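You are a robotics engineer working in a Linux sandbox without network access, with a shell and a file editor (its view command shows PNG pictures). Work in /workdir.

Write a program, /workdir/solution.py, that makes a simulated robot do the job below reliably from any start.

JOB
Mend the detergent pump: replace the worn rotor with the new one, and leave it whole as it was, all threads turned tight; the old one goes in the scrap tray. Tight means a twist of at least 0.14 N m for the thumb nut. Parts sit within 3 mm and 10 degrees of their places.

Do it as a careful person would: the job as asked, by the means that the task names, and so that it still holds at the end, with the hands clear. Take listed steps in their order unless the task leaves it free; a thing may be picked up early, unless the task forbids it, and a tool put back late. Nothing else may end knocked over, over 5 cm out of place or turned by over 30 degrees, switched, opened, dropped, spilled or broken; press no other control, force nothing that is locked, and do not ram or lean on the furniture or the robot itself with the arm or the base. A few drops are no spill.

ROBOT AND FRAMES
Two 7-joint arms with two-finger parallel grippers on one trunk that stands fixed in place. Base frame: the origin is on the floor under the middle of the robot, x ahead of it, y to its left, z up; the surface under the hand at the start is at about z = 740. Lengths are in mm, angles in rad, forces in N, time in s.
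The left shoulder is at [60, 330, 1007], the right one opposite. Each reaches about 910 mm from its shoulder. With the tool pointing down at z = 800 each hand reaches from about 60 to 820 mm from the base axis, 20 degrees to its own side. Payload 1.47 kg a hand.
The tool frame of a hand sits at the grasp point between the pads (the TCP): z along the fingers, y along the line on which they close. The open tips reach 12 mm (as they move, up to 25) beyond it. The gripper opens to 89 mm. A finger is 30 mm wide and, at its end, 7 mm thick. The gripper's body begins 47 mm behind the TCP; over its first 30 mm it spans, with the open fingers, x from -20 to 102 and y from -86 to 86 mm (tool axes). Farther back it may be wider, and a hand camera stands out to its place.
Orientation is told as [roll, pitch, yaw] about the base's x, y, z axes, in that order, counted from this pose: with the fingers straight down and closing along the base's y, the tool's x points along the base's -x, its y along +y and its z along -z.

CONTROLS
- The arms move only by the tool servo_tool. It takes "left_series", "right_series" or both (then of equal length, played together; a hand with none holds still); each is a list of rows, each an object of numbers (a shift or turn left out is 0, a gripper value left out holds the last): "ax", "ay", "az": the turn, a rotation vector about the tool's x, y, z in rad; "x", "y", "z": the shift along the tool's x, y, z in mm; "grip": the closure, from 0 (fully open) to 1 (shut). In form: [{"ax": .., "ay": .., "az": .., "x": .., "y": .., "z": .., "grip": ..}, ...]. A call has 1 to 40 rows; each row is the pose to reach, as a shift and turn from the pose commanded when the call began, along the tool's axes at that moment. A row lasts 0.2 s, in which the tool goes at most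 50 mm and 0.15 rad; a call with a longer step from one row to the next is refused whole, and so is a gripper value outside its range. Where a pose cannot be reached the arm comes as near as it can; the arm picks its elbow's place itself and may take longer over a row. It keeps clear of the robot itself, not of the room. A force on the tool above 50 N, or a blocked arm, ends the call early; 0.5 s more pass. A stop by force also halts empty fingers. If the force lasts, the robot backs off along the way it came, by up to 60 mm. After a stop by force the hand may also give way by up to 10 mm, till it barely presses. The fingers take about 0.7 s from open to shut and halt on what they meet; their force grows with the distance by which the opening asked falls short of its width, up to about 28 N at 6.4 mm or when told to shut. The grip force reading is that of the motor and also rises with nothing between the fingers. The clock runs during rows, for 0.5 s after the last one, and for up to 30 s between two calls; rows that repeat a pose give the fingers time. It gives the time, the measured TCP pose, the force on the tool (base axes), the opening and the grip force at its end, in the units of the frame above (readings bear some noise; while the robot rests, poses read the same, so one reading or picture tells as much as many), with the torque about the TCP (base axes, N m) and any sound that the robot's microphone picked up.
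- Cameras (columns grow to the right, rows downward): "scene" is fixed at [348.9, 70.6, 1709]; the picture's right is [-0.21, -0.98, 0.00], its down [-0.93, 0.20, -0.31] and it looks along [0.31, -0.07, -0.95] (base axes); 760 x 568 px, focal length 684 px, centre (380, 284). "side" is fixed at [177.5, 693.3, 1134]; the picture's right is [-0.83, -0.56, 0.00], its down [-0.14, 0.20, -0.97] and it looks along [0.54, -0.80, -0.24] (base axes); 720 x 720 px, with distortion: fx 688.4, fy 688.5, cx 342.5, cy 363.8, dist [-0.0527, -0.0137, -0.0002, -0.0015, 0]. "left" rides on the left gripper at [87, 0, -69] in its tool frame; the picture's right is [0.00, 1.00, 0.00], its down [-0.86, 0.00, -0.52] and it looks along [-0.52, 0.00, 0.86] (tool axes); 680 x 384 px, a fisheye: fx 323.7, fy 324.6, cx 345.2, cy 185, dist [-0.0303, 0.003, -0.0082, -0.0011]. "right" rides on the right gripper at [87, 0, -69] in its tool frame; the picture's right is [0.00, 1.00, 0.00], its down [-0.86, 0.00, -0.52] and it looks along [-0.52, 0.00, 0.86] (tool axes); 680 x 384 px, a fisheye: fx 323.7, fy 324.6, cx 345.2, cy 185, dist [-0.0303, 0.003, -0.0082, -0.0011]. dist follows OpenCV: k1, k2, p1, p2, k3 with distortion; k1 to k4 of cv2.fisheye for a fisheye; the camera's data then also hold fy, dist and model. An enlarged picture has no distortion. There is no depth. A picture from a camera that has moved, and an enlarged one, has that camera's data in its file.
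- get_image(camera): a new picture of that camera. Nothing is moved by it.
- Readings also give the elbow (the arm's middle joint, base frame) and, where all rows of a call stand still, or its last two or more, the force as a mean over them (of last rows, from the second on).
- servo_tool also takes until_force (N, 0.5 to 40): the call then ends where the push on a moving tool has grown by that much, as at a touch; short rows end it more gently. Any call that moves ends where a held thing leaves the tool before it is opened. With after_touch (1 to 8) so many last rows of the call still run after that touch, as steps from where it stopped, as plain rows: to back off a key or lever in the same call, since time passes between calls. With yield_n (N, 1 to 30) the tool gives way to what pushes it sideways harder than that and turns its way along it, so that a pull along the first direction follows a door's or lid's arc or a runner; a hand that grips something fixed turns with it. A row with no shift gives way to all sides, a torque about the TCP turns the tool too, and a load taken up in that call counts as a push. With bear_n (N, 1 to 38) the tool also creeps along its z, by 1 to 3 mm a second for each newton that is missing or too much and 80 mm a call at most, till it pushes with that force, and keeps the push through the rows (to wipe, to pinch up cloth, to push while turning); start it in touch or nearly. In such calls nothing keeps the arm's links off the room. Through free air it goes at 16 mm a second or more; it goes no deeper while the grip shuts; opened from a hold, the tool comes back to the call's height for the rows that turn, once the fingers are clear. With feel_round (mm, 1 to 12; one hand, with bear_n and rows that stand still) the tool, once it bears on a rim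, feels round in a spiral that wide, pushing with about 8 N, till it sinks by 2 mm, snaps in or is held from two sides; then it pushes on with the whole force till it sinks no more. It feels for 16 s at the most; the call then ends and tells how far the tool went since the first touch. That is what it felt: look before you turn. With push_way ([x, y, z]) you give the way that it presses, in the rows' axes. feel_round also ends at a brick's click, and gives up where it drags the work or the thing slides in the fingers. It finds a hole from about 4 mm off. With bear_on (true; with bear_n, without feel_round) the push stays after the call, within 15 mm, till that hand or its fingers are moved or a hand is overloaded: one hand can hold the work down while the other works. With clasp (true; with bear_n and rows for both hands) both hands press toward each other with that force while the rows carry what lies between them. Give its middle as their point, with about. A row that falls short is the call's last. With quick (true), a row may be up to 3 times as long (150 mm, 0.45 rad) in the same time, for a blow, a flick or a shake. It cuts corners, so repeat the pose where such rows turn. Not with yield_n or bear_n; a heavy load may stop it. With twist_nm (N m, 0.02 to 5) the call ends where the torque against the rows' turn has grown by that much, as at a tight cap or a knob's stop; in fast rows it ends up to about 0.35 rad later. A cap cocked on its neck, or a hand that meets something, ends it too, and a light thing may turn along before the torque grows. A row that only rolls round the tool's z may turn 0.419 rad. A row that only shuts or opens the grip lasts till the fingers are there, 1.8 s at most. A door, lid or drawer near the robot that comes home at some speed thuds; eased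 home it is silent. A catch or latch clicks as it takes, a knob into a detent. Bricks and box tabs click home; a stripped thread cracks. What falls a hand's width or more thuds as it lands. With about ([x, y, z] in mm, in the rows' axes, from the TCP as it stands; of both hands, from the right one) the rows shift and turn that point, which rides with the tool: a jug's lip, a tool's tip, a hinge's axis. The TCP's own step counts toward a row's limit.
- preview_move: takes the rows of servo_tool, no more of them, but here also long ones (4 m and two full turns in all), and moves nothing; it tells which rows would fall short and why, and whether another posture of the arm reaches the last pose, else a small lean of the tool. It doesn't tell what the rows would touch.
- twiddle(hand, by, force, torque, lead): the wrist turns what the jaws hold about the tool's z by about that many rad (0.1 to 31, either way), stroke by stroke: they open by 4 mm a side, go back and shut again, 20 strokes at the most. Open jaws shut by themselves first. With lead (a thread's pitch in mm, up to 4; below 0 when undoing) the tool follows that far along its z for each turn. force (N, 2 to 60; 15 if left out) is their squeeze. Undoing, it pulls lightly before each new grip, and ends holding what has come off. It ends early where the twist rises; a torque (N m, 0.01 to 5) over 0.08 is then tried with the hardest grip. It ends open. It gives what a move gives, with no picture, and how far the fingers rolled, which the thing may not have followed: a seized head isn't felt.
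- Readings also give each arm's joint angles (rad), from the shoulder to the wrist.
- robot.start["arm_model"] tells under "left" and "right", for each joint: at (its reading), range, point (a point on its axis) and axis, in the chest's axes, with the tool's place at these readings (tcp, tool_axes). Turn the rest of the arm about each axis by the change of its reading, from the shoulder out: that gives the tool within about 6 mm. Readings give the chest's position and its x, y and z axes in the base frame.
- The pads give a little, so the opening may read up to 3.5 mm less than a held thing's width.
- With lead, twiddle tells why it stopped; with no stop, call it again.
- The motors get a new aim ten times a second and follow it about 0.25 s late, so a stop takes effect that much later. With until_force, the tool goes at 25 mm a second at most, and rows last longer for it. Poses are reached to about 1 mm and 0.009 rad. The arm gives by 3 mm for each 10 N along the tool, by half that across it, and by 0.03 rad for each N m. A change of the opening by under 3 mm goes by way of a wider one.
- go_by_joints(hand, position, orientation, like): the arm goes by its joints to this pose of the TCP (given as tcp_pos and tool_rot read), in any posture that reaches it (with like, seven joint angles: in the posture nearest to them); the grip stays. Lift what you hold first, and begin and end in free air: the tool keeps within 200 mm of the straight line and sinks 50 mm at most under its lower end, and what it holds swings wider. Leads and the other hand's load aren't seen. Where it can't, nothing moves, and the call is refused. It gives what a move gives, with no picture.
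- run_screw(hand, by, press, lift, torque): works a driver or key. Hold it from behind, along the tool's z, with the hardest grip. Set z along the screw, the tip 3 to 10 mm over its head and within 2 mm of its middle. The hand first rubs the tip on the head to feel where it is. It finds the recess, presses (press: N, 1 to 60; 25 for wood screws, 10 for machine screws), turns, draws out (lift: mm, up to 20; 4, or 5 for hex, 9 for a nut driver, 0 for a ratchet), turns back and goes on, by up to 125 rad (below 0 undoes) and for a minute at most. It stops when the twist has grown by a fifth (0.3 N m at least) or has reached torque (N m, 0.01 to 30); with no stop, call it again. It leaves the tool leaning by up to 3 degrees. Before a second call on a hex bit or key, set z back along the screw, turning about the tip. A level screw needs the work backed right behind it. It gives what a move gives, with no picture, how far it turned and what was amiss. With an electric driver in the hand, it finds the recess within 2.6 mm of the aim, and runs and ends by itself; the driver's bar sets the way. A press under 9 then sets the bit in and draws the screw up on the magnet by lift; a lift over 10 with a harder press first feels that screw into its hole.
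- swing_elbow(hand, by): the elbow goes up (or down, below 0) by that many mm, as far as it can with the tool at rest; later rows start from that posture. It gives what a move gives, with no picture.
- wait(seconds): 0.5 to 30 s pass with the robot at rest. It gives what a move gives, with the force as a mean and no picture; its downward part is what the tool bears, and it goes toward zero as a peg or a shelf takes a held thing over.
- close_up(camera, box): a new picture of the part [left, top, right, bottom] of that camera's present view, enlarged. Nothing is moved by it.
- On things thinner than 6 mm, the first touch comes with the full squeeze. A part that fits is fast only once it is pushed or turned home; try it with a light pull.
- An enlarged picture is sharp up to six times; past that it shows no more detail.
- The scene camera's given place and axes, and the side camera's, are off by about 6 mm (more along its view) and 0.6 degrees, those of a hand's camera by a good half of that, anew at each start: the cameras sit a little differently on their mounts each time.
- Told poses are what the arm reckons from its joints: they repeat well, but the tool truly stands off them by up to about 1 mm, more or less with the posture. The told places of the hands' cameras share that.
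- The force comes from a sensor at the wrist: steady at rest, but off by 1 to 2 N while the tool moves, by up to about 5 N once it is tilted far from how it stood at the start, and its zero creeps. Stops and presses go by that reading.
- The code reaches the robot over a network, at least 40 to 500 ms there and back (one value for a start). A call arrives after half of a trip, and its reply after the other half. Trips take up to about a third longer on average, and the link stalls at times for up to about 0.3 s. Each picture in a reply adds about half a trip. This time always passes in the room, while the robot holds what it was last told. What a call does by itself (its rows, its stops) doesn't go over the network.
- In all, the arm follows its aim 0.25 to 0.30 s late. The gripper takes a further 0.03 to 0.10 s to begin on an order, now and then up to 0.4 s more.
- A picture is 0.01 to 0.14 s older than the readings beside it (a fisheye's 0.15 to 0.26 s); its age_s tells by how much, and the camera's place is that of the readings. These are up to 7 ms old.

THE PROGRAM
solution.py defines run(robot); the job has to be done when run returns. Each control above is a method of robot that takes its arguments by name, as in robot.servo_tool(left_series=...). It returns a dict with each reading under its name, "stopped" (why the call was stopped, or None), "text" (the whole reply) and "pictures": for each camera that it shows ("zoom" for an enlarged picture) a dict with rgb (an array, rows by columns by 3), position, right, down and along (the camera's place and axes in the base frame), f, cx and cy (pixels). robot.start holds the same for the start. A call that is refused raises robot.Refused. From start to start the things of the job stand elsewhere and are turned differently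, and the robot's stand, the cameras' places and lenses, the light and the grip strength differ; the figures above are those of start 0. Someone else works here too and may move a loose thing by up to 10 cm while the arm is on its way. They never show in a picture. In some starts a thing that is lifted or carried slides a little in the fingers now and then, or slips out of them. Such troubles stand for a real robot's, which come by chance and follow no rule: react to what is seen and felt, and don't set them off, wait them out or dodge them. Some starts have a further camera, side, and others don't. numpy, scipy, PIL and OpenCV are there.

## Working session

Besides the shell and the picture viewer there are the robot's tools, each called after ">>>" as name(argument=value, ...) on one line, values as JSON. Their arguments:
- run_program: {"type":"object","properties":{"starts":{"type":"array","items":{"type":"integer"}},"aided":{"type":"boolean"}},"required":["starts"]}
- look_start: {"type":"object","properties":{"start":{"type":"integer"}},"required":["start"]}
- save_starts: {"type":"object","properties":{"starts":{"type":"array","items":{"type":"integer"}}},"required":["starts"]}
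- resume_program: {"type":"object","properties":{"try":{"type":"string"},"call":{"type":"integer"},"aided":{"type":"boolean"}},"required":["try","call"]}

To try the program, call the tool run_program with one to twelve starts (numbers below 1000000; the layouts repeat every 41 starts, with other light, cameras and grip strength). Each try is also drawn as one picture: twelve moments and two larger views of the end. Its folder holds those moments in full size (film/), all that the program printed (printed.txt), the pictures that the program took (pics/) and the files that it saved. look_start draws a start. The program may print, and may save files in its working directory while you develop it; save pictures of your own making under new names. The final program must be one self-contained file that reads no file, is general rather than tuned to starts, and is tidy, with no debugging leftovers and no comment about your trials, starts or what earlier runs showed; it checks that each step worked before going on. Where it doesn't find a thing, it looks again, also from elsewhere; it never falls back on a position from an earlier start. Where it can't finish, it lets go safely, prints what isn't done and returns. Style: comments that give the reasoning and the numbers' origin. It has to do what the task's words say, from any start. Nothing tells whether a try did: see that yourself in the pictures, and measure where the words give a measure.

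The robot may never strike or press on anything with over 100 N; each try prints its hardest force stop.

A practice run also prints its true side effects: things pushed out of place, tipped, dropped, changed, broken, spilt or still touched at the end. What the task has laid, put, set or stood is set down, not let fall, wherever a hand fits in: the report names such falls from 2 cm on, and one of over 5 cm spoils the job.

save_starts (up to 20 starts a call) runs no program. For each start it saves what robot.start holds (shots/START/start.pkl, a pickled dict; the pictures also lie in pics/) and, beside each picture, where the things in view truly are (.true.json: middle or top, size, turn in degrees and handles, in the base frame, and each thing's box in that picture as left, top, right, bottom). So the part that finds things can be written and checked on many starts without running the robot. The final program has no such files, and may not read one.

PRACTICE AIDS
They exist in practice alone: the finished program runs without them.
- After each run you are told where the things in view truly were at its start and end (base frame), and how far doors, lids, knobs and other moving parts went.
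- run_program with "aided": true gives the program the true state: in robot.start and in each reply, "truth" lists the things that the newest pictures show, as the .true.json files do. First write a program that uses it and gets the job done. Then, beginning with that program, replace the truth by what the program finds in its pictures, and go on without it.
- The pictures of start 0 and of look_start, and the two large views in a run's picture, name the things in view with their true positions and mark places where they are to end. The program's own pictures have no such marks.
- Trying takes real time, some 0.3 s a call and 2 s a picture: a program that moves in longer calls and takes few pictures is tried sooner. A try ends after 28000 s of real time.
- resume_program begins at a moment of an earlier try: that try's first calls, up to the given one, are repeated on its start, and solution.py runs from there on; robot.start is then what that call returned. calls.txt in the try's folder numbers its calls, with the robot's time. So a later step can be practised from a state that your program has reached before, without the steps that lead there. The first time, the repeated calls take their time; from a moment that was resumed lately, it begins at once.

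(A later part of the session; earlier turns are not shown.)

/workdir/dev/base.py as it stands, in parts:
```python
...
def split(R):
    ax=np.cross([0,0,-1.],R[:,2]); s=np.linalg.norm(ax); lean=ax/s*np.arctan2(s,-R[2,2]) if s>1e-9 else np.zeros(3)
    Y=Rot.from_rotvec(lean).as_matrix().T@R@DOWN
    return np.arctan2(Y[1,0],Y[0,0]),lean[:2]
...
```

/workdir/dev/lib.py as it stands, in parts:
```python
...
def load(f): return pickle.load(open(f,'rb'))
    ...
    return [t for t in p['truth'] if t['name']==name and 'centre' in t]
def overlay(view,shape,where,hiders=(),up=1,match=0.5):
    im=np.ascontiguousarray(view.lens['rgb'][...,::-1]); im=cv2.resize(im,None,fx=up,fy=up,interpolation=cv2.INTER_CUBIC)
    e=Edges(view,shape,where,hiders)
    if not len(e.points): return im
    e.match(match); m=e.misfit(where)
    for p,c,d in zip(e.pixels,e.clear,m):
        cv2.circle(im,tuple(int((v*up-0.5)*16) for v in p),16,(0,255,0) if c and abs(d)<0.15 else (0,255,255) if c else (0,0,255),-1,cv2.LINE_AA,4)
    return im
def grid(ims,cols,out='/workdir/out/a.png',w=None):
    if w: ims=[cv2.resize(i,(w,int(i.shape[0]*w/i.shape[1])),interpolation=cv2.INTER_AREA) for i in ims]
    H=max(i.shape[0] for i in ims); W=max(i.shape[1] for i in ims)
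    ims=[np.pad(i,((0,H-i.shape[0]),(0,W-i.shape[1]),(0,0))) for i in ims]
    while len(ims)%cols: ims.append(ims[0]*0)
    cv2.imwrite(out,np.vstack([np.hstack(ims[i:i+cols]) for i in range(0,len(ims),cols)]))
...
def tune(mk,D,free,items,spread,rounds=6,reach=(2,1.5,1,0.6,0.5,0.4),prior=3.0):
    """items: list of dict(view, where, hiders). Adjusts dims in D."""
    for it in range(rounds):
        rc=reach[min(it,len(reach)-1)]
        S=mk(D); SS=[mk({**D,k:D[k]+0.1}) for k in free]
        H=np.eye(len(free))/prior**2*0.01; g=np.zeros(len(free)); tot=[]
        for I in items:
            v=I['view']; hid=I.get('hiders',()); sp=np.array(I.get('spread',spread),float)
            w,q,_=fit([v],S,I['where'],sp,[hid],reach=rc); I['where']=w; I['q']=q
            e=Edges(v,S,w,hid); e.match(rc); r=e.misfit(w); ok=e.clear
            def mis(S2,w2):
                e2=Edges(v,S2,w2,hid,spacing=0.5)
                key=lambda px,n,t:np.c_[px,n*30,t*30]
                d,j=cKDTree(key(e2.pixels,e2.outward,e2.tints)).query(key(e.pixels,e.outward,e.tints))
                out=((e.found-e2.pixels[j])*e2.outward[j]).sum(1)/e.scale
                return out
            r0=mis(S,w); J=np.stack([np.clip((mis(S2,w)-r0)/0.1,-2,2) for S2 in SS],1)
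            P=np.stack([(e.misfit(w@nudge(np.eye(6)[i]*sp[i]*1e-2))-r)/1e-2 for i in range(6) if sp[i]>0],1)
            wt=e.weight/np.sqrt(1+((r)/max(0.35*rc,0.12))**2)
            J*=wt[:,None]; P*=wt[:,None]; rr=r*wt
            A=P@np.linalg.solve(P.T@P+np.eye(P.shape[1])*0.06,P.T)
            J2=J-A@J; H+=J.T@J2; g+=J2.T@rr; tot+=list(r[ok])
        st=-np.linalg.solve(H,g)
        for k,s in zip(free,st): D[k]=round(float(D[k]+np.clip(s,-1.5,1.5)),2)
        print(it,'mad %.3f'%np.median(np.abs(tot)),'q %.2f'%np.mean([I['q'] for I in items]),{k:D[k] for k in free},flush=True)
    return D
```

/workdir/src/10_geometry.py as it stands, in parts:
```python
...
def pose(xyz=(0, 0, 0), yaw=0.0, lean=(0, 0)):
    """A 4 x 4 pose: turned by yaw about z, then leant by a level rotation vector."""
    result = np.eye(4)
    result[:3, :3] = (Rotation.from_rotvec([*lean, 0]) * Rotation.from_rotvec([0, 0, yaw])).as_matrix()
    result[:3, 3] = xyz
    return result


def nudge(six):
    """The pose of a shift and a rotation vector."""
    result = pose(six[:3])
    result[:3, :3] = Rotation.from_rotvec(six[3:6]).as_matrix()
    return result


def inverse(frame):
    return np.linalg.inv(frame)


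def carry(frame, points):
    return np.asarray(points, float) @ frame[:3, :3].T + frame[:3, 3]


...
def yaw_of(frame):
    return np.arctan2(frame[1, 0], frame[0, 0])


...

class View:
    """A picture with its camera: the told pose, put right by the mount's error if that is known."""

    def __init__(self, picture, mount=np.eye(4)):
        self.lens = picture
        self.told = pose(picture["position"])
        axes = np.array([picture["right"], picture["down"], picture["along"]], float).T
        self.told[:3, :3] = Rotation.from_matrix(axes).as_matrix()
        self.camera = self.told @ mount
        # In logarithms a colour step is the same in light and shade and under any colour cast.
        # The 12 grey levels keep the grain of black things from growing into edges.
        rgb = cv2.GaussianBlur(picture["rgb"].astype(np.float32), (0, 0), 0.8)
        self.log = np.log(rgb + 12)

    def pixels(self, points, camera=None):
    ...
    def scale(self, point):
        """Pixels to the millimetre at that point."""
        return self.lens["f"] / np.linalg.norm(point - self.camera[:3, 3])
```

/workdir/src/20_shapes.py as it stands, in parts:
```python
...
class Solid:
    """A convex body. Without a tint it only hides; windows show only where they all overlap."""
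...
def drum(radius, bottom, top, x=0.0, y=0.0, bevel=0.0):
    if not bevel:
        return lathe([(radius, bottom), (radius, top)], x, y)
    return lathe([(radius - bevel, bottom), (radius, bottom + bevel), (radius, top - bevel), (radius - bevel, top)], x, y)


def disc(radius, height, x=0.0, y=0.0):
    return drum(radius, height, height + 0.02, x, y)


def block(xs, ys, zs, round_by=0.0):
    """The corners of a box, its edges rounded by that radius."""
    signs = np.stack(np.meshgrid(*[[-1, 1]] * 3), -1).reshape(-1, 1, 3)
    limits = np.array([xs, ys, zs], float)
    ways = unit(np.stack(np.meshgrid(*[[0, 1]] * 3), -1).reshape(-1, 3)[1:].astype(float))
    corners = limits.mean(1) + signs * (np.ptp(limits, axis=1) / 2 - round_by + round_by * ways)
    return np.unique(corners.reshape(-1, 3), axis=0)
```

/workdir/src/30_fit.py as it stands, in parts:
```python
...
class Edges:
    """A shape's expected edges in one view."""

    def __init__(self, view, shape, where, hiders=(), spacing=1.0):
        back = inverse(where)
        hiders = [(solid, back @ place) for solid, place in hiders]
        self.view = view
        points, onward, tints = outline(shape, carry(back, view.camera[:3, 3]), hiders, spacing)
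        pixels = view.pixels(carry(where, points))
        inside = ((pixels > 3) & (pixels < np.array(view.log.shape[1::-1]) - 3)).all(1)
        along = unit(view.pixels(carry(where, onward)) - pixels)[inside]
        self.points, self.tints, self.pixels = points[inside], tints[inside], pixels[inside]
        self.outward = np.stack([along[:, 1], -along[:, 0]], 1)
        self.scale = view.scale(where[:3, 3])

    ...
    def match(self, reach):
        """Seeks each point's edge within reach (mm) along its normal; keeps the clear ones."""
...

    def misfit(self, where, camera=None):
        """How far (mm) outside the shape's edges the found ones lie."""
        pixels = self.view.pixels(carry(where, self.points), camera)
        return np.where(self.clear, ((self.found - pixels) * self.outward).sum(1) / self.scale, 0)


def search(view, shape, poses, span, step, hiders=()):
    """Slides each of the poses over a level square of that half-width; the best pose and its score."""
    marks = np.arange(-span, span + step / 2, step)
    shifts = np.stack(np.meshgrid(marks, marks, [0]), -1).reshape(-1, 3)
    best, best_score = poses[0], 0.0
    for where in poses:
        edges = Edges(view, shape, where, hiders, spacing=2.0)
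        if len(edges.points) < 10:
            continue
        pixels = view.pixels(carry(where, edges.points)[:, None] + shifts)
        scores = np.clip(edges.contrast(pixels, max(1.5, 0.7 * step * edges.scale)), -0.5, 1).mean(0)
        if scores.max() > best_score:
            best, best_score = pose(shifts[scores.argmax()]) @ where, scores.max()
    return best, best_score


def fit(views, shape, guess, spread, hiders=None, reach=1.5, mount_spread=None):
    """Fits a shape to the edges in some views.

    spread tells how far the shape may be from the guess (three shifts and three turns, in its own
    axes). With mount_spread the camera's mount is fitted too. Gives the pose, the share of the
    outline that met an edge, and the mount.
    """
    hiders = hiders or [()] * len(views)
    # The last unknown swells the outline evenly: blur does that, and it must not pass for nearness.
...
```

```bash
cd /workdir && cut -c1-150 runs/012_start0/printed.txt | head -34
```

```text
pump 0 [ 87.25   0.34 -68.5 ] [-0.1 -0.1  0. ] [2.   2.   0.01] 0.198
pump 1 [ 86.52   0.72 -68.56] [-0.1  0.  -0.2] [ 0.   -2.    0.01] 0.203
pump 2 [ 85.63   0.18 -68.5 ] [-0.1 -0.5  0.1] [0.01 0.   2.  ] 0.211
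pump 3 [ 86.69  -0.81 -68.53] [-0.1 -0.1  0. ] [0. 0. 0.] 0.196
worn 0 [ 86.28  -0.7  -68.67] [0.1 0.  0.2] [0. 0. 0.] 0.19
worn 1 [ 85.83  -0.01 -68.64] [0. 0. 0.] [0. 0. 0.] 0.185
worn 2 [ 86.96   0.57 -68.47] [0.  0.  0.1] [-1.  1. -2.] 0.206
worn 3 [ 87.23   0.01 -68.63] [ 0.  -0.1  0.1] [0. 0. 0.] 0.202
new 0 [ 87.4    0.36 -68.47] [ 0.  -0.1  0.2] [-1. -0.  1.] 0.213
new 1 [ 86.91   0.58 -68.4 ] [0.  0.  0.1] [0. 0. 0.] 0.198
new 2 [ 86.1    0.41 -68.83] [0.1 0.1 0. ] [-1. -0.  1.] 0.196
new 3 [ 86.52  -0.42 -68.6 ] [0.1 0.  0. ] [0. 0. 0.] 0.215
cover 0 [ 86.79  -0.83 -68.56] [ 0.  -0.1  0.1] [0. 0. 0.] 0.198
cover 1 [ 85.91  -0.18 -68.77] [0.1 0.  0. ] [ 0.01  0.   -2.  ] 0.217
cover 2 [ 85.99   0.76 -68.67] [0. 0. 0.] [0. 0. 0.] 0.205
cover 3 [ 87.4    0.33 -68.85] [ 0.   0.  -0.1] [0. 0. 0.] 0.19
nut 0 [ 87.2    0.33 -68.26] [0.1 0.  0.1] [0. 0. 0.] 0.218
nut 1 [ 86.13   0.52 -68.53] [ 0.  -0.1  0. ] [-0.  0.  1.] 0.214
nut 2 [ 85.99   0.03 -68.54] [-0.2  0.  -0.2] [0. 0. 0.] 0.201
nut 3 [ 86.99  -0.53 -68.6 ] [0. 0. 0.] [0. 0. 2.] 0.187
    in hand [-0.15  0.3  25.8 ] [622.0, 110.0, 816.0] -90.0 0
touch t 615.7 p [621.9 109.7 838.3] yaw 1.571 lean [-0. -0.] w 16.0 gf 27.7 F [-0.3  0.4  0.5] M [-0.07  0.    0.  ] stop stopped in row 7 (left hand)
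felt t 619.3 p [620.3 110.4 824. ] yaw 1.571 lean [0. 0.] w 16.0 gf 27.9 F [-0.3  0.4  1.3] M [-0.07 -0.01 -0.01] stop stopped in row 3 (left hand): i
    | left joints allow a turn about the tool's z of: [2.269, -4.887] | the left tool went since the first touch: [-0.9, 1.1, -13.7] | stopped in row 
    in hand [ 0.45  0.23 25.  ] [620.0, 110.0, 799.0] -90.0 0
    in hand [ 0.4   0.42 26.  ] [620.0, 108.0, 816.0] -90.0 0
touch t 625.2 p [620.5 109.5 837.2] yaw 1.573 lean [0. 0.] w 16.0 gf 28.0 F [0.2 1.9 0.9] M [-0.01 -0.03  0.  ] stop stopped in row 8 (left hand): the
felt t 633.2 p [619.2 109.8 824.3] yaw 1.571 lean [ 0.   -0.02] w 16.0 gf 27.8 F [1.2 1.2 1.3] M [-0.04 -0.03 -0.01] stop stopped in row 3 (left hand)
    | left joints allow a turn about the tool's z of: [2.443, -4.887] | the left tool went since the first touch: [-1.2, 0.1, 0.1] | stopped in row 3 
    in hand [-0.2  -0.37 25.31] [620.0, 110.0, 799.0] -90.0 1
    in hand [-0.15  0.23 26.1 ] [618.0, 112.0, 815.0] -90.0 0
touch t 638.8 p [618.3 111.4 838.2] yaw 1.573 lean [ 0.   -0.01] w 16.0 gf 28.3 F [1.5 0.5 1.3] M [-0.06 -0.07  0.01] stop stopped in row 7 (left hand
felt t 643.1 p [620.  110.6 824.1] yaw 1.569 lean [-0.01  0.  ] w 16.0 gf 27.7 F [-0.2  0.4  0.7] M [-0.04 -0.03  0.01] stop stopped in row 3 (left ha
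    | left joints allow a turn about the tool's z of: [2.269, -4.887] | the left tool went since the first touch: [1.8, -0.9, -13.9] | stopped in row 
```

```bash
cd /workdir && cat > dev/t2.py <<'E'
exec(open('/workdir/dev/lib.py').read())
for f in [f'runs/012_start0/{n}{k}.pkl' for n in('pump','new','nut') for k in range(4)]+[f'runs/011_start{s}/{n}.pkl' for s in (4,13,9) for n in ('cal0','cal1','cal2','cal3','near0','held1')]:
    p=load(f); v=View(p); T=np.eye(4); T[:3,:3]=p['R']; T[:3,3]=p['tcp']
    a=np.arctan2(0.517,0.856); M=np.eye(4); M[:3,:3]=np.array([[0,1,0],[-np.cos(a),0,-np.sin(a)],[-np.sin(a),0,np.cos(a)]]).T; M[:3,3]=[86.5,0,-68.6]
    E=T@M; print(f[5:],v.told[:3,3]-E[:3,3],1000*Rotation.from_matrix(v.told[:3,:3]@E[:3,:3].T).as_rotvec())
E
python dev/t2.py
```

```text
012_start0/pump0.pkl [-0.81 -0.16 -0.1 ] [-0.67  0.79 -0.18]
012_start0/pump1.pkl [-0.61 -0.39 -0.05] [ 1.84  0.94 -1.95]
012_start0/pump2.pkl [-0.78 -0.42 -0.09] [ 1.12  1.27 -2.12]
012_start0/pump3.pkl [-0.83  0.01 -0.07] [ 0.72  0.94 -0.07]
012_start0/new0.pkl [-0.97 -0.   -0.13] [ 0.89  1.29 -0.97]
012_start0/new1.pkl [-0.43 -0.57 -0.2 ] [1.34 0.63 0.22]
012_start0/new2.pkl [-0.39 -0.42  0.23] [ 0.67  1.33 -0.76]
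012_start0/new3.pkl [-0.42  0.03 -0.  ] [-0.59  0.26 -1.12]
012_start0/nut0.pkl [-0.7  -0.32 -0.34] [ 1.1  -0.71 -0.56]
012_start0/nut1.pkl [-0.62 -0.12 -0.07] [ 1.    0.89 -1.68]
012_start0/nut2.pkl [-0.42 -0.29 -0.06] [ 0.31  0.49 -0.21]
012_start0/nut3.pkl [-0.7   0.19  0.  ] [ 0.17  0.05 -1.56]
011_start4/cal0.pkl [0.34 0.08 0.2 ] [ 0.42 -2.23 -1.21]
011_start4/cal1.pkl [ 0.5  -0.23 -0.1 ] [ 0.86 -1.74 -0.55]
011_start4/cal2.pkl [ 0.23 -0.29 -0.13] [-0.46 -0.46 -2.45]
011_start4/cal3.pkl [0.72 0.09 0.13] [-0.14 -0.6  -1.13]
011_start4/near0.pkl [ 0.6  -0.25  0.43] [ 0.84 -1.48 -0.88]
011_start4/held1.pkl [ 0.53 -0.69  0.37] [-0.39 -0.82 -0.77]
011_start13/cal0.pkl [-1.67 -0.21  0.07] [-1.01 -1.61  0.01]
011_start13/cal1.pkl [-0.65 -0.43 -0.05] [0.76 1.55 2.16]
011_start13/cal2.pkl [-0.43  0.07  0.  ] [ 0.23 -0.43  1.95]
011_start13/cal3.pkl [-0.9   0.62  0.13] [-0.22 -0.52 -1.74]
011_start13/near0.pkl [-0.65 -0.1  -0.07] [0.54 0.67 0.5 ]
011_start13/held1.pkl [-0.95 -0.28  0.3 ] [-1.01 -2.63 -0.2 ]
011_start9/cal0.pkl [-0.73 -0.53 -0.07] [-0.7   1.55 -0.44]
011_start9/cal1.pkl [-0.49 -0.01  0.1 ] [-0.87  0.91 -1.59]
011_start9/cal2.pkl [-0.58  0.05 -0.  ] [-1.58  2.03 -0.14]
011_start9/cal3.pkl [-0.8  -0.02  0.  ] [-0.26  1.71 -0.96]
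011_start9/near0.pkl [-1.16  0.2  -0.57] [-2.07  1.68  0.12]
011_start9/held1.pkl [-0.55 -0.16 -0.23] [-2.67  0.99 -1.01]
```

```bash
cd /workdir && python - <<'E'
import re
s=open('src/10_geometry.py').read()
a=s.index('class View:'); b=s.index('        # In logarithms')
s=s[:a]+'''def told_camera(picture):
    camera = pose(picture["position"])
    axes = np.array([picture["right"], picture["down"], picture["along"]], float).T
    camera[:3, :3] = Rotation.from_matrix(axes).as_matrix()
    return camera


class View:
    """A picture with the pose of its camera, and the solids that are known to stand in it."""

    def __init__(self, picture, camera, hiders=()):
        self.lens, self.camera, self.hiders = picture, camera, hiders
'''+s[b:]
open('src/10_geometry.py','w').write(s)
s=open('src/30_fit.py').read()
s=s.replace('''    def __init__(self, view, shape, where, hiders=(), spacing=1.0):
        back = inverse(where)
        hiders = [(solid, back @ place) for solid, place in hiders]''','''    def __init__(self, view, shape, where, spacing=1.0):
        back = inverse(where)
        hiders = [(solid, back @ place) for solid, place in view.hiders]''')
s=s.replace('def misfit(self, where, camera=None):','def misfit(self, where):').replace('self.points), camera)','self.points))')
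s=s.replace('span, step, hiders=()):','span, step):').replace('Edges(view, shape, where, hiders, spacing=2.0)','Edges(view, shape, where, spacing=2.0)')
a=s.index('def fit(')
s=s[:a]+'''def fit(view, shape, guess, spread, reach=1.5):
    """Fits a shape to the edges in a view; its pose, and the share of its outline that met an edge.

    spread tells how far it may be from the guess: three shifts and three turns, in its own axes.
    """
    # A seventh unknown swells the outline evenly: blur does that, and it must not pass for nearness.
    spread = np.r_[spread, 0.1]

    def placed(unknowns):
        return guess @ nudge(unknowns * spread)

    def misfit(unknowns):
        return edges.misfit(placed(unknowns)) - unknowns[6] * spread[6]

    def residuals(unknowns):
        # Cauchy's loss, so that a point that took a shadow or a glint for its edge pulls little.
        off = misfit(unknowns) * edges.weight
        return np.r_[np.sign(off) * width * np.sqrt(np.log1p((off / width) ** 2)) / 0.25, unknowns]

    unknowns = np.zeros(7)
    for share in (1, 0.6, 0.35, 0.25):
        edges = Edges(view, shape, placed(unknowns))
        if len(edges.points) < 10:
            return guess, 0.0
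        edges.match(max(reach * share, 0.4))
        width = max(0.4 * reach * share, 0.12, 0.5 / edges.scale)
        unknowns = least_squares(residuals, unknowns + 1e-3, method="lm", max_nfev=100).x
    met = edges.clear & (abs(misfit(unknowns)) < max(0.3, 1 / edges.scale))
    return placed(unknowns), float(met.mean())
'''
open('src/30_fit.py','w').write(s)
s=open('dev/lib.py').read()
s=s.replace("def overlay(view,shape,where,hiders=(),up=1","def overlay(view,shape,where,up=1").replace("Edges(view,shape,where,hiders)","Edges(view,shape,where)")
s=s.replace("w,q,_=fit([v],S,I['where'],sp,[hid],reach=rc)","w,q=fit(v,S,I['where'],sp,reach=rc)").replace("Edges(v,S,w,hid)","Edges(v,S,w)").replace("Edges(v,S2,w2,hid,spacing","Edges(v,S2,w2,spacing")
s+='''
def tool_of(p):
    T=np.eye(4); T[:3,:3]=p['R']; T[:3,3]=p['tcp']; return T
_a=np.arctan2(0.517,0.856); M0=np.eye(4); M0[:3,:3]=np.array([[0,1,0],[-np.cos(_a),0,-np.sin(_a)],[-np.sin(_a),0,np.cos(_a)]]).T; M0[:3,3]=[86.5,0,-68.6]
'''
open('dev/lib.py','w').write(s)
E
cat > dev/t3.py <<'E'
exec(open('/workdir/dev/lib.py').read())
def ring(d):
    return [Solid(disc(d['r1'],58),WARM,window=True),Solid(disc(d['r2'],d['z2']),WARM,window=True),
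            Solid(disc(d['r3'],d['z3']),BLUE,window=True),Solid(disc(d['r4'],d['z4']),BLUE,window=True)]
D=dict(r1=28.2,r2=28.2,z2=56.3,r3=25.5,z3=56.3,r4=25.5,z4=47)
items=[]
for k in range(4):
    p=load(f'runs/012_start0/pump{k}.pkl'); v=View(p,told_camera(p))
    g,sc=search(v,ring(D)[:2],[pose([620,110,740],PI/2)],10,1.0); g=fit(v,ring(D)[:2],g,[3,3,3,.006,.006,0])[0]
    items.append(dict(view=v,where=g))
tune(ring,D,'r1 z2 r3 r4 z4'.split(),items,[3,3,3,.003,.003,0],rounds=6,reach=(1.5,1,0.8,0.6,0.5))
for I in items: print(I['where'][:3,3])
grid([overlay(I['view'],ring(D),I['where']) for I in items],2)
E
python dev/t3.py
```

```text
0 mad 0.133 q 0.78 {'r1': 27.78, 'z2': 57.3, 'r3': 25.23, 'r4': 25.01, 'z4': 48.5}
1 mad 0.139 q 0.82 {'r1': 28.1, 'z2': 57.28, 'r3': 25.59, 'r4': 25.1, 'z4': 48.52}
2 mad 0.097 q 0.87 {'r1': 27.93, 'z2': 57.17, 'r3': 25.48, 'r4': 24.9, 'z4': 48.8}
3 mad 0.089 q 0.89 {'r1': 27.92, 'z2': 57.0, 'r3': 25.52, 'r4': 24.84, 'z4': 48.76}
4 mad 0.076 q 0.89 {'r1': 27.91, 'z2': 56.97, 'r3': 25.53, 'r4': 24.82, 'z4': 48.77}
5 mad 0.076 q 0.89 {'r1': 27.91, 'z2': 56.97, 'r3': 25.54, 'r4': 24.81, 'z4': 48.79}
[619.06 112.67 734.44]
[617.31 110.5  734.41]
[618.69 107.43 734.59]
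[621.49 109.23 734.43]
```

View /workdir/out/a.png

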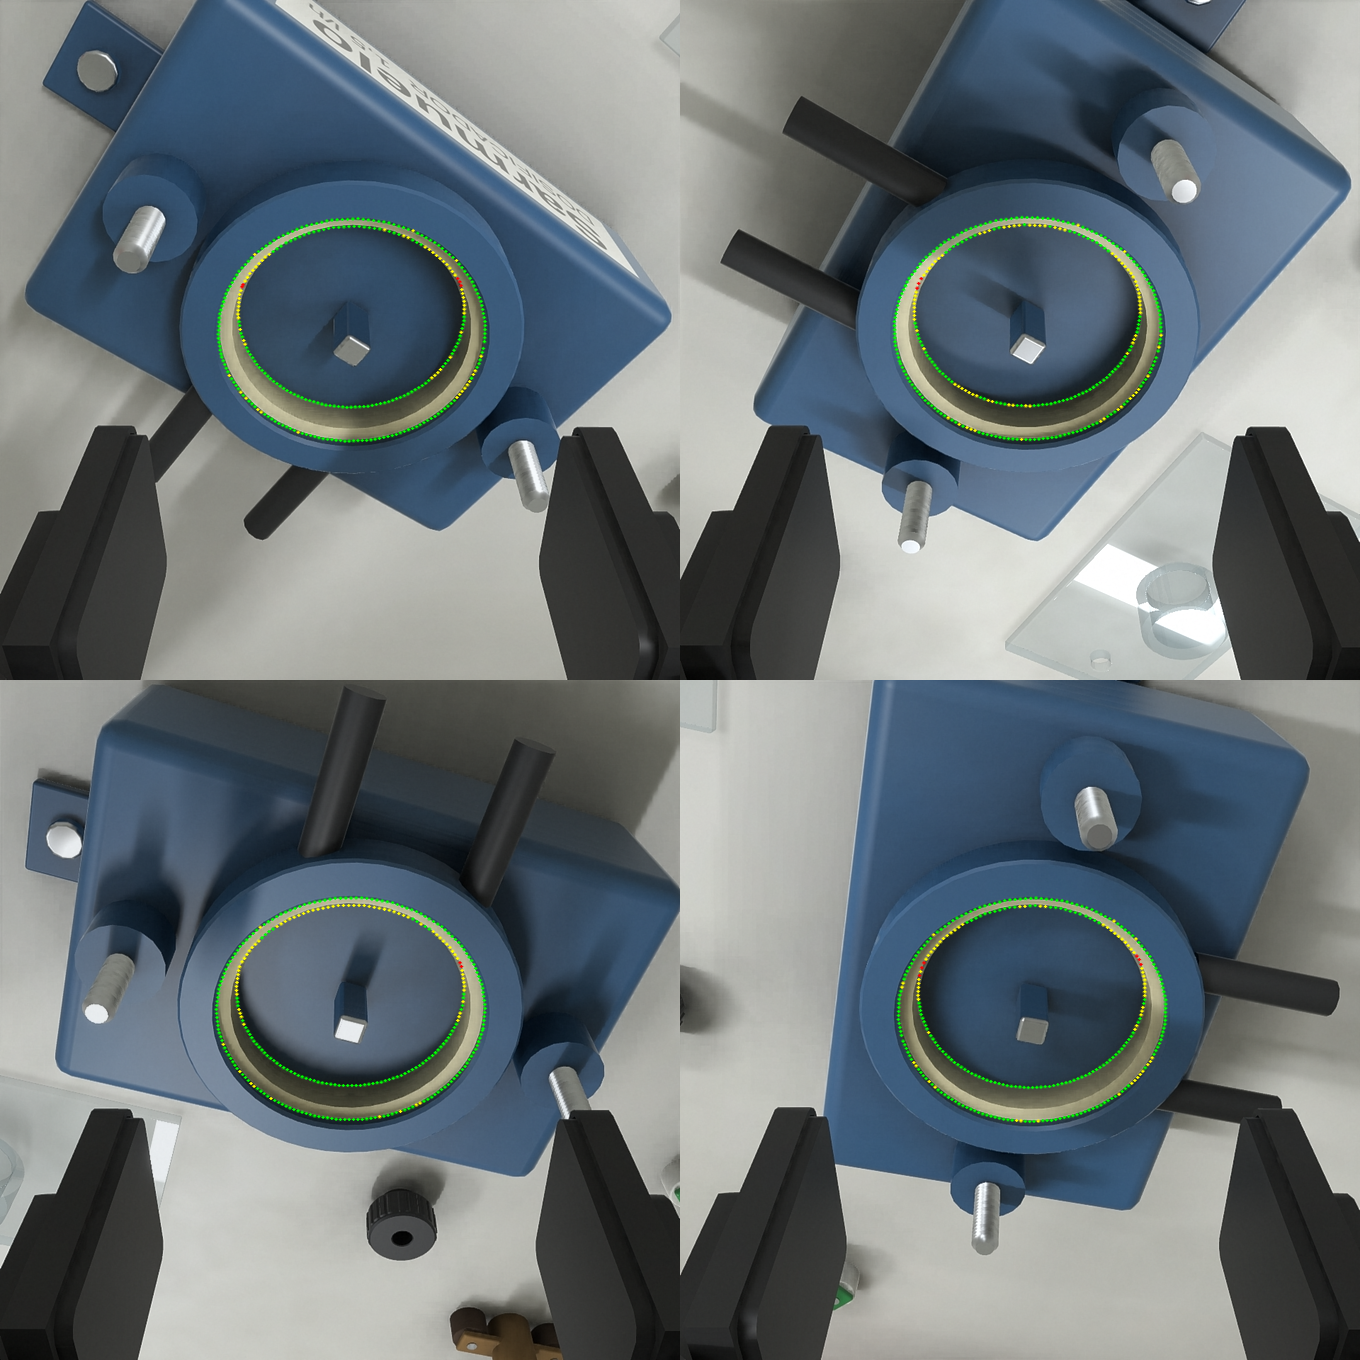

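```bash
cd /workdir && cat > dev/t4.py <<'E'
exec(open('/workdir/dev/lib.py').read())
RING=[Solid(disc(28.0,58),WARM,window=True),Solid(disc(28.2,56.6),WARM,window=True)]
ps=[load(f'runs/012_start0/pump{k}.pkl') for k in range(4)]
vs=[View(p,tool_of(p)@M0) for p in ps]; ws=[]
for v in vs:
    g,sc=search(v,RING,[pose([620,110,735],PI/2)],10,1.0); ws.append(fit(v,RING,g,[3,3,3,.006,.006,0])[0])
P=np.array([[28,0,57],[-28,0,57],[0,28,57],[0,-28,57.]])
sp=np.array([30,30,3,3,3,.006,.006,.006])
def res(u):
    x=u*sp; w=pose([620+x[0],110+x[1],740],PI/2); m=nudge(x[2:])
    return np.r_[np.concatenate([((v.pixels(carry(w,P),v.camera@m)-v.pixels(carry(s,P)))/v.scale(w[:3,3])).ravel() for v,s in zip(vs,ws)])/0.15,u]
r=least_squares(res,np.zeros(8)); x=r.x*sp; print(x[:5],np.degrees(x[5:]),np.std(r.fun[:-8])*.15); MOUNT=M0@nudge(x[2:]); np.save('out/mount0.npy',MOUNT)
def rotor(d,tint=GREEN):
    S=[Solid(drum(d['hr'],0,d['hz'],bevel=d['hb']),tint),Solid(block((-d['ax'],d['ax']),(-d['ay'],d['ay']),(d['az0'],d['az1']),d['ab']),tint)]
    for s in(-1,1):
        S+=[Solid(drum(d['pr'],d['az1'],d['pz'],s*d['px']),-tint),Solid(drum(d['rr'],d['rz0'],d['rz1'],s*d['px'],bevel=0.5))]
    return S
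D=dict(hr=8,hz=25,hb=0.6,ax=20.5,ay=5,az0=10,az1=12.5,ab=0.7,pr=1.9,pz=12.8,px=16.5,rr=7,rz0=0.5,rz1=9.5)
items=[]
for k in range(4):
    p=load(f'runs/012_start0/new{k}.pkl'); v=View(p,tool_of(p)@MOUNT)
    g,sc=search(v,rotor(D),[pose([572,-35,740],np.radians(-40))],4,0.5); items.append(dict(view=v,where=g))
p=load('runs/007_start0/new_table.pkl'); items.append(dict(view=View(p,tool_of(p)@MOUNT),where=items[0]['where']))
p=load('runs/007_start0/new_between.pkl'); items.append(dict(view=View(p,tool_of(p)@MOUNT),where=items[0]['where']))
tune(rotor,D,'hr hb ax ay az0 az1 ab pr px hz'.split(),items,[1,1,0.1,.002,.002,0.05],rounds=7,reach=(1.5,1,0.8,0.6,0.5))
for I in items: print(I['where'][:3,3],np.degrees(yaw_of(I['where'])),I['q'])
grid([overlay(I['view'],rotor(D),I['where']) for I in items],3)
E
python dev/t4.py
```

```text
[ 0.26  0.14 -1.94 -0.5  -6.11] [-0.38 -0.04 -0.03] 0.1511248368784771
0 mad 0.104 q 0.84 {'hr': 7.86, 'hb': 0.42, 'ax': 20.9, 'ay': 4.87, 'az0': 9.51, 'az1': 12.37, 'ab': 1.02, 'pr': 1.82, 'px': 16.56, 'hz': 25.29}
1 mad 0.038 q 0.92 {'hr': 7.85, 'hb': 0.41, 'ax': 20.93, 'ay': 4.87, 'az0': 9.54, 'az1': 12.33, 'ab': 0.96, 'pr': 1.81, 'px': 16.55, 'hz': 25.32}
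2 mad 0.037 q 0.92 {'hr': 7.86, 'hb': 0.44, 'ax': 20.93, 'ay': 4.86, 'az0': 9.56, 'az1': 12.34, 'ab': 0.96, 'pr': 1.81, 'px': 16.55, 'hz': 25.34}
3 mad 0.037 q 0.92 {'hr': 7.86, 'hb': 0.46, 'ax': 20.93, 'ay': 4.87, 'az0': 9.56, 'az1': 12.36, 'ab': 0.97, 'pr': 1.81, 'px': 16.55, 'hz': 25.36}
4 mad 0.037 q 0.92 {'hr': 7.87, 'hb': 0.47, 'ax': 20.93, 'ay': 4.87, 'az0': 9.57, 'az1': 12.36, 'ab': 0.97, 'pr': 1.81, 'px': 16.55, 'hz': 25.36}
5 mad 0.036 q 0.92 {'hr': 7.87, 'hb': 0.48, 'ax': 20.93, 'ay': 4.87, 'az0': 9.57, 'az1': 12.37, 'ab': 0.97, 'pr': 1.81, 'px': 16.55, 'hz': 25.37}
6 mad 0.035 q 0.92 {'hr': 7.87, 'hb': 0.49, 'ax': 20.93, 'ay': 4.87, 'az0': 9.58, 'az1': 12.38, 'ab': 0.98, 'pr': 1.81, 'px': 16.55, 'hz': 25.38}
[572.81 -34.8  740.07] -39.662021694990024 0.9367088607594937
[571.99 -33.83 740.1 ] -39.91610266681575 0.9935064935064936
[571.56 -34.16 740.02] -39.63328015450531 0.974025974025974
[571.71 -34.76 739.97] -39.79721854909347 0.9871794871794872
[571.75 -34.46 739.98] -39.78741297352823 0.9533333333333334
[572.24 -34.1  740.14] -39.71681618383893 0.68
```

View /workdir/out/a.png

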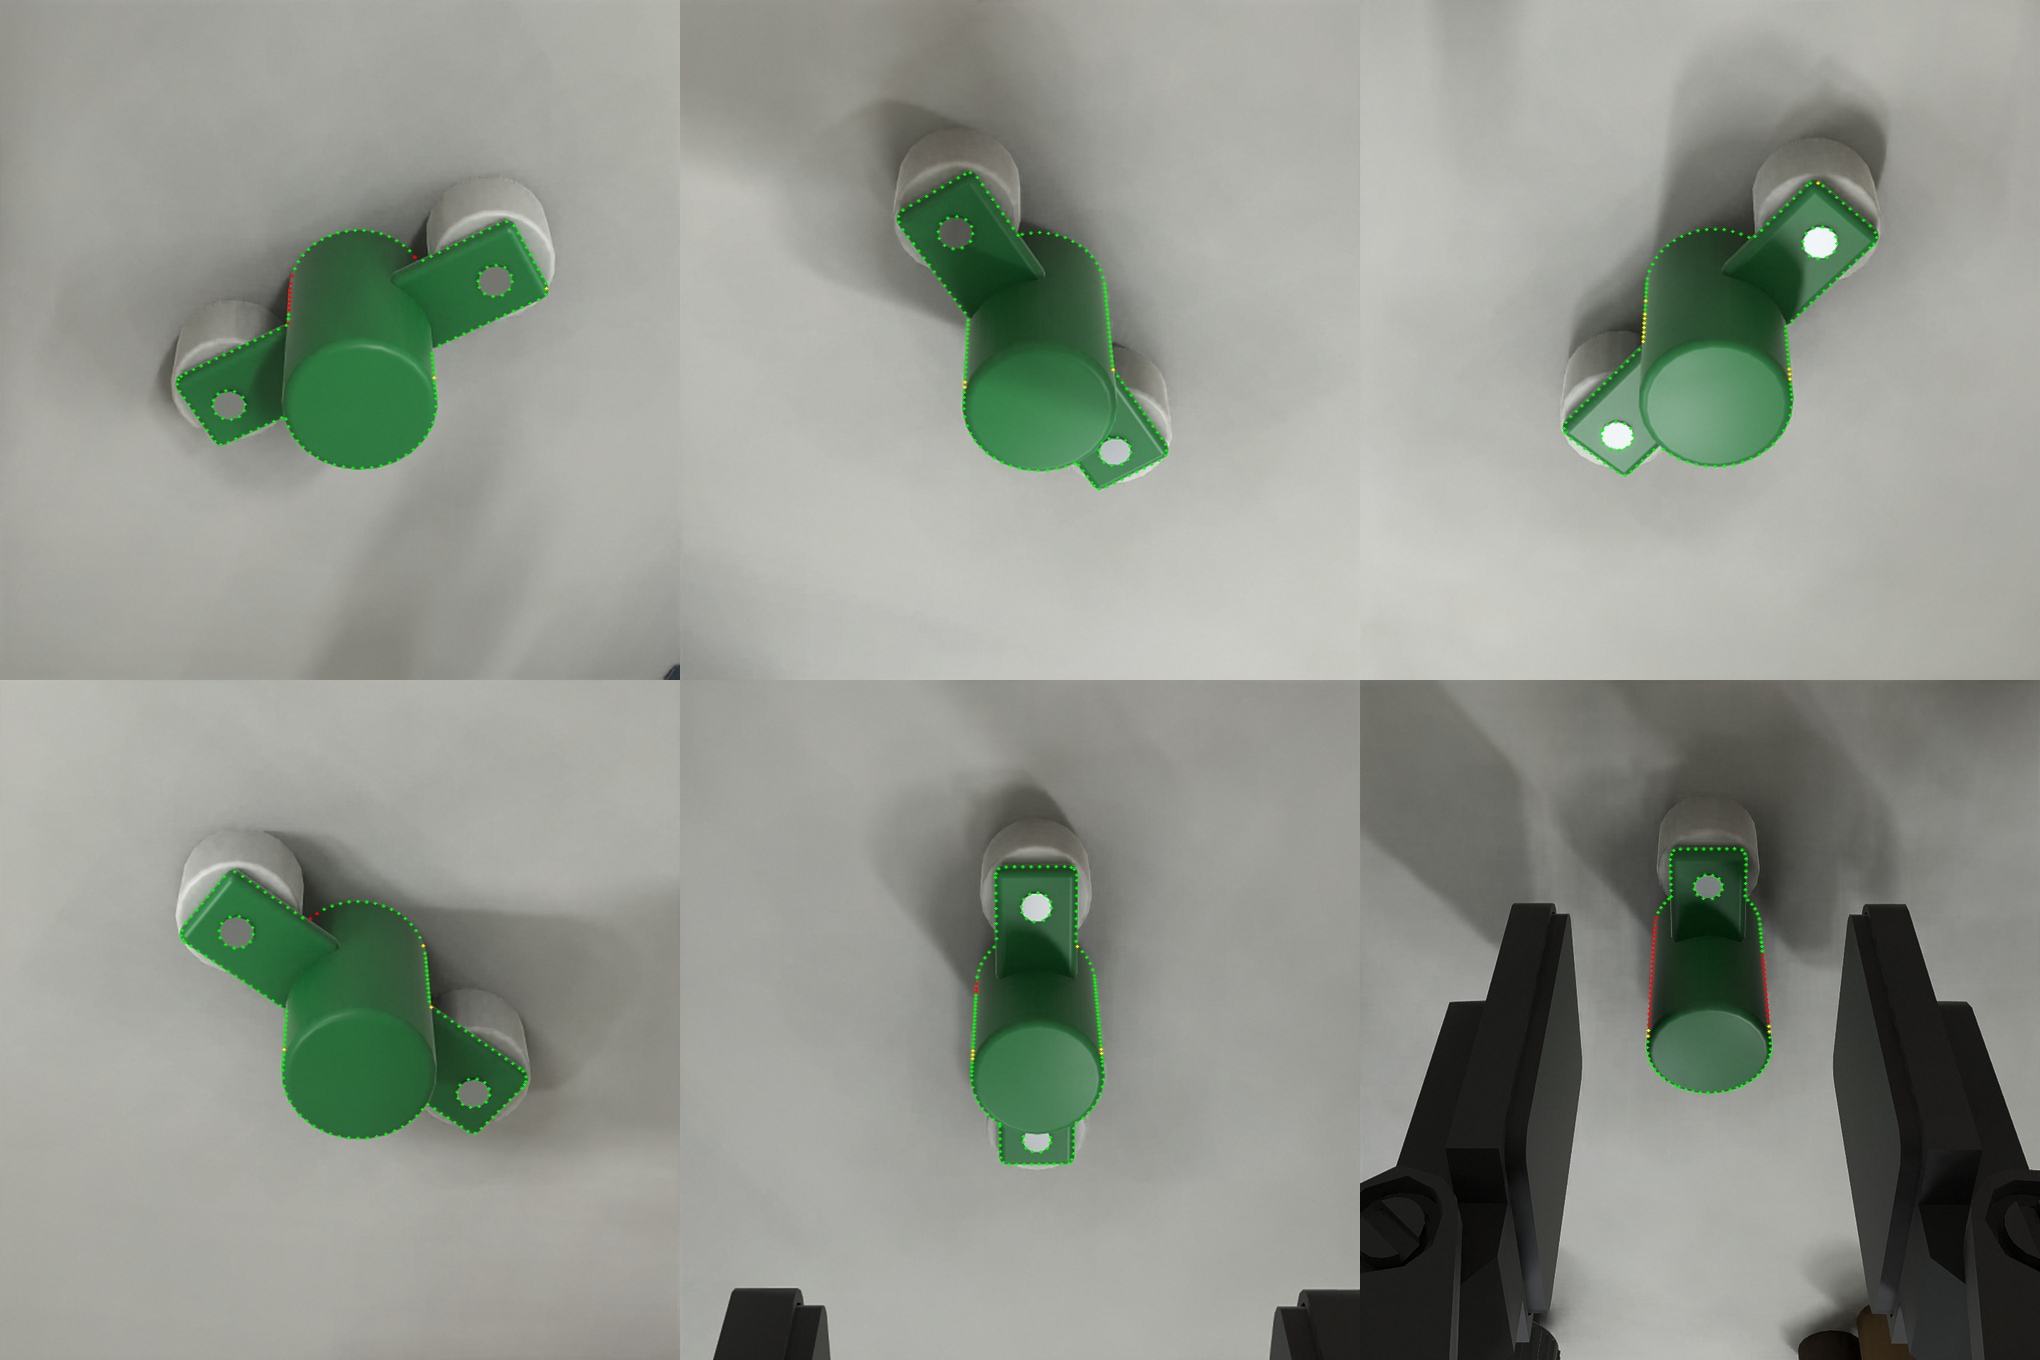

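```bash
cd /workdir && python - <<'E'
exec(open('/workdir/dev/lib.py').read())
ims=[];b=[]
for k in (0,1,2):
    p=load(f'runs/012_start0/cover{k}.pkl'); v=View(p,None); ims.append(p['rgb'][...,::-1])
    c=v.log@np.array([-1,0,1.]); c-=np.median(c); b.append(cv2.cvtColor(np.clip(128+c*1200,0,255).astype(np.uint8),cv2.COLOR_GRAY2BGR))
grid(ims+b,3)
E
```

```text
(no output)
```

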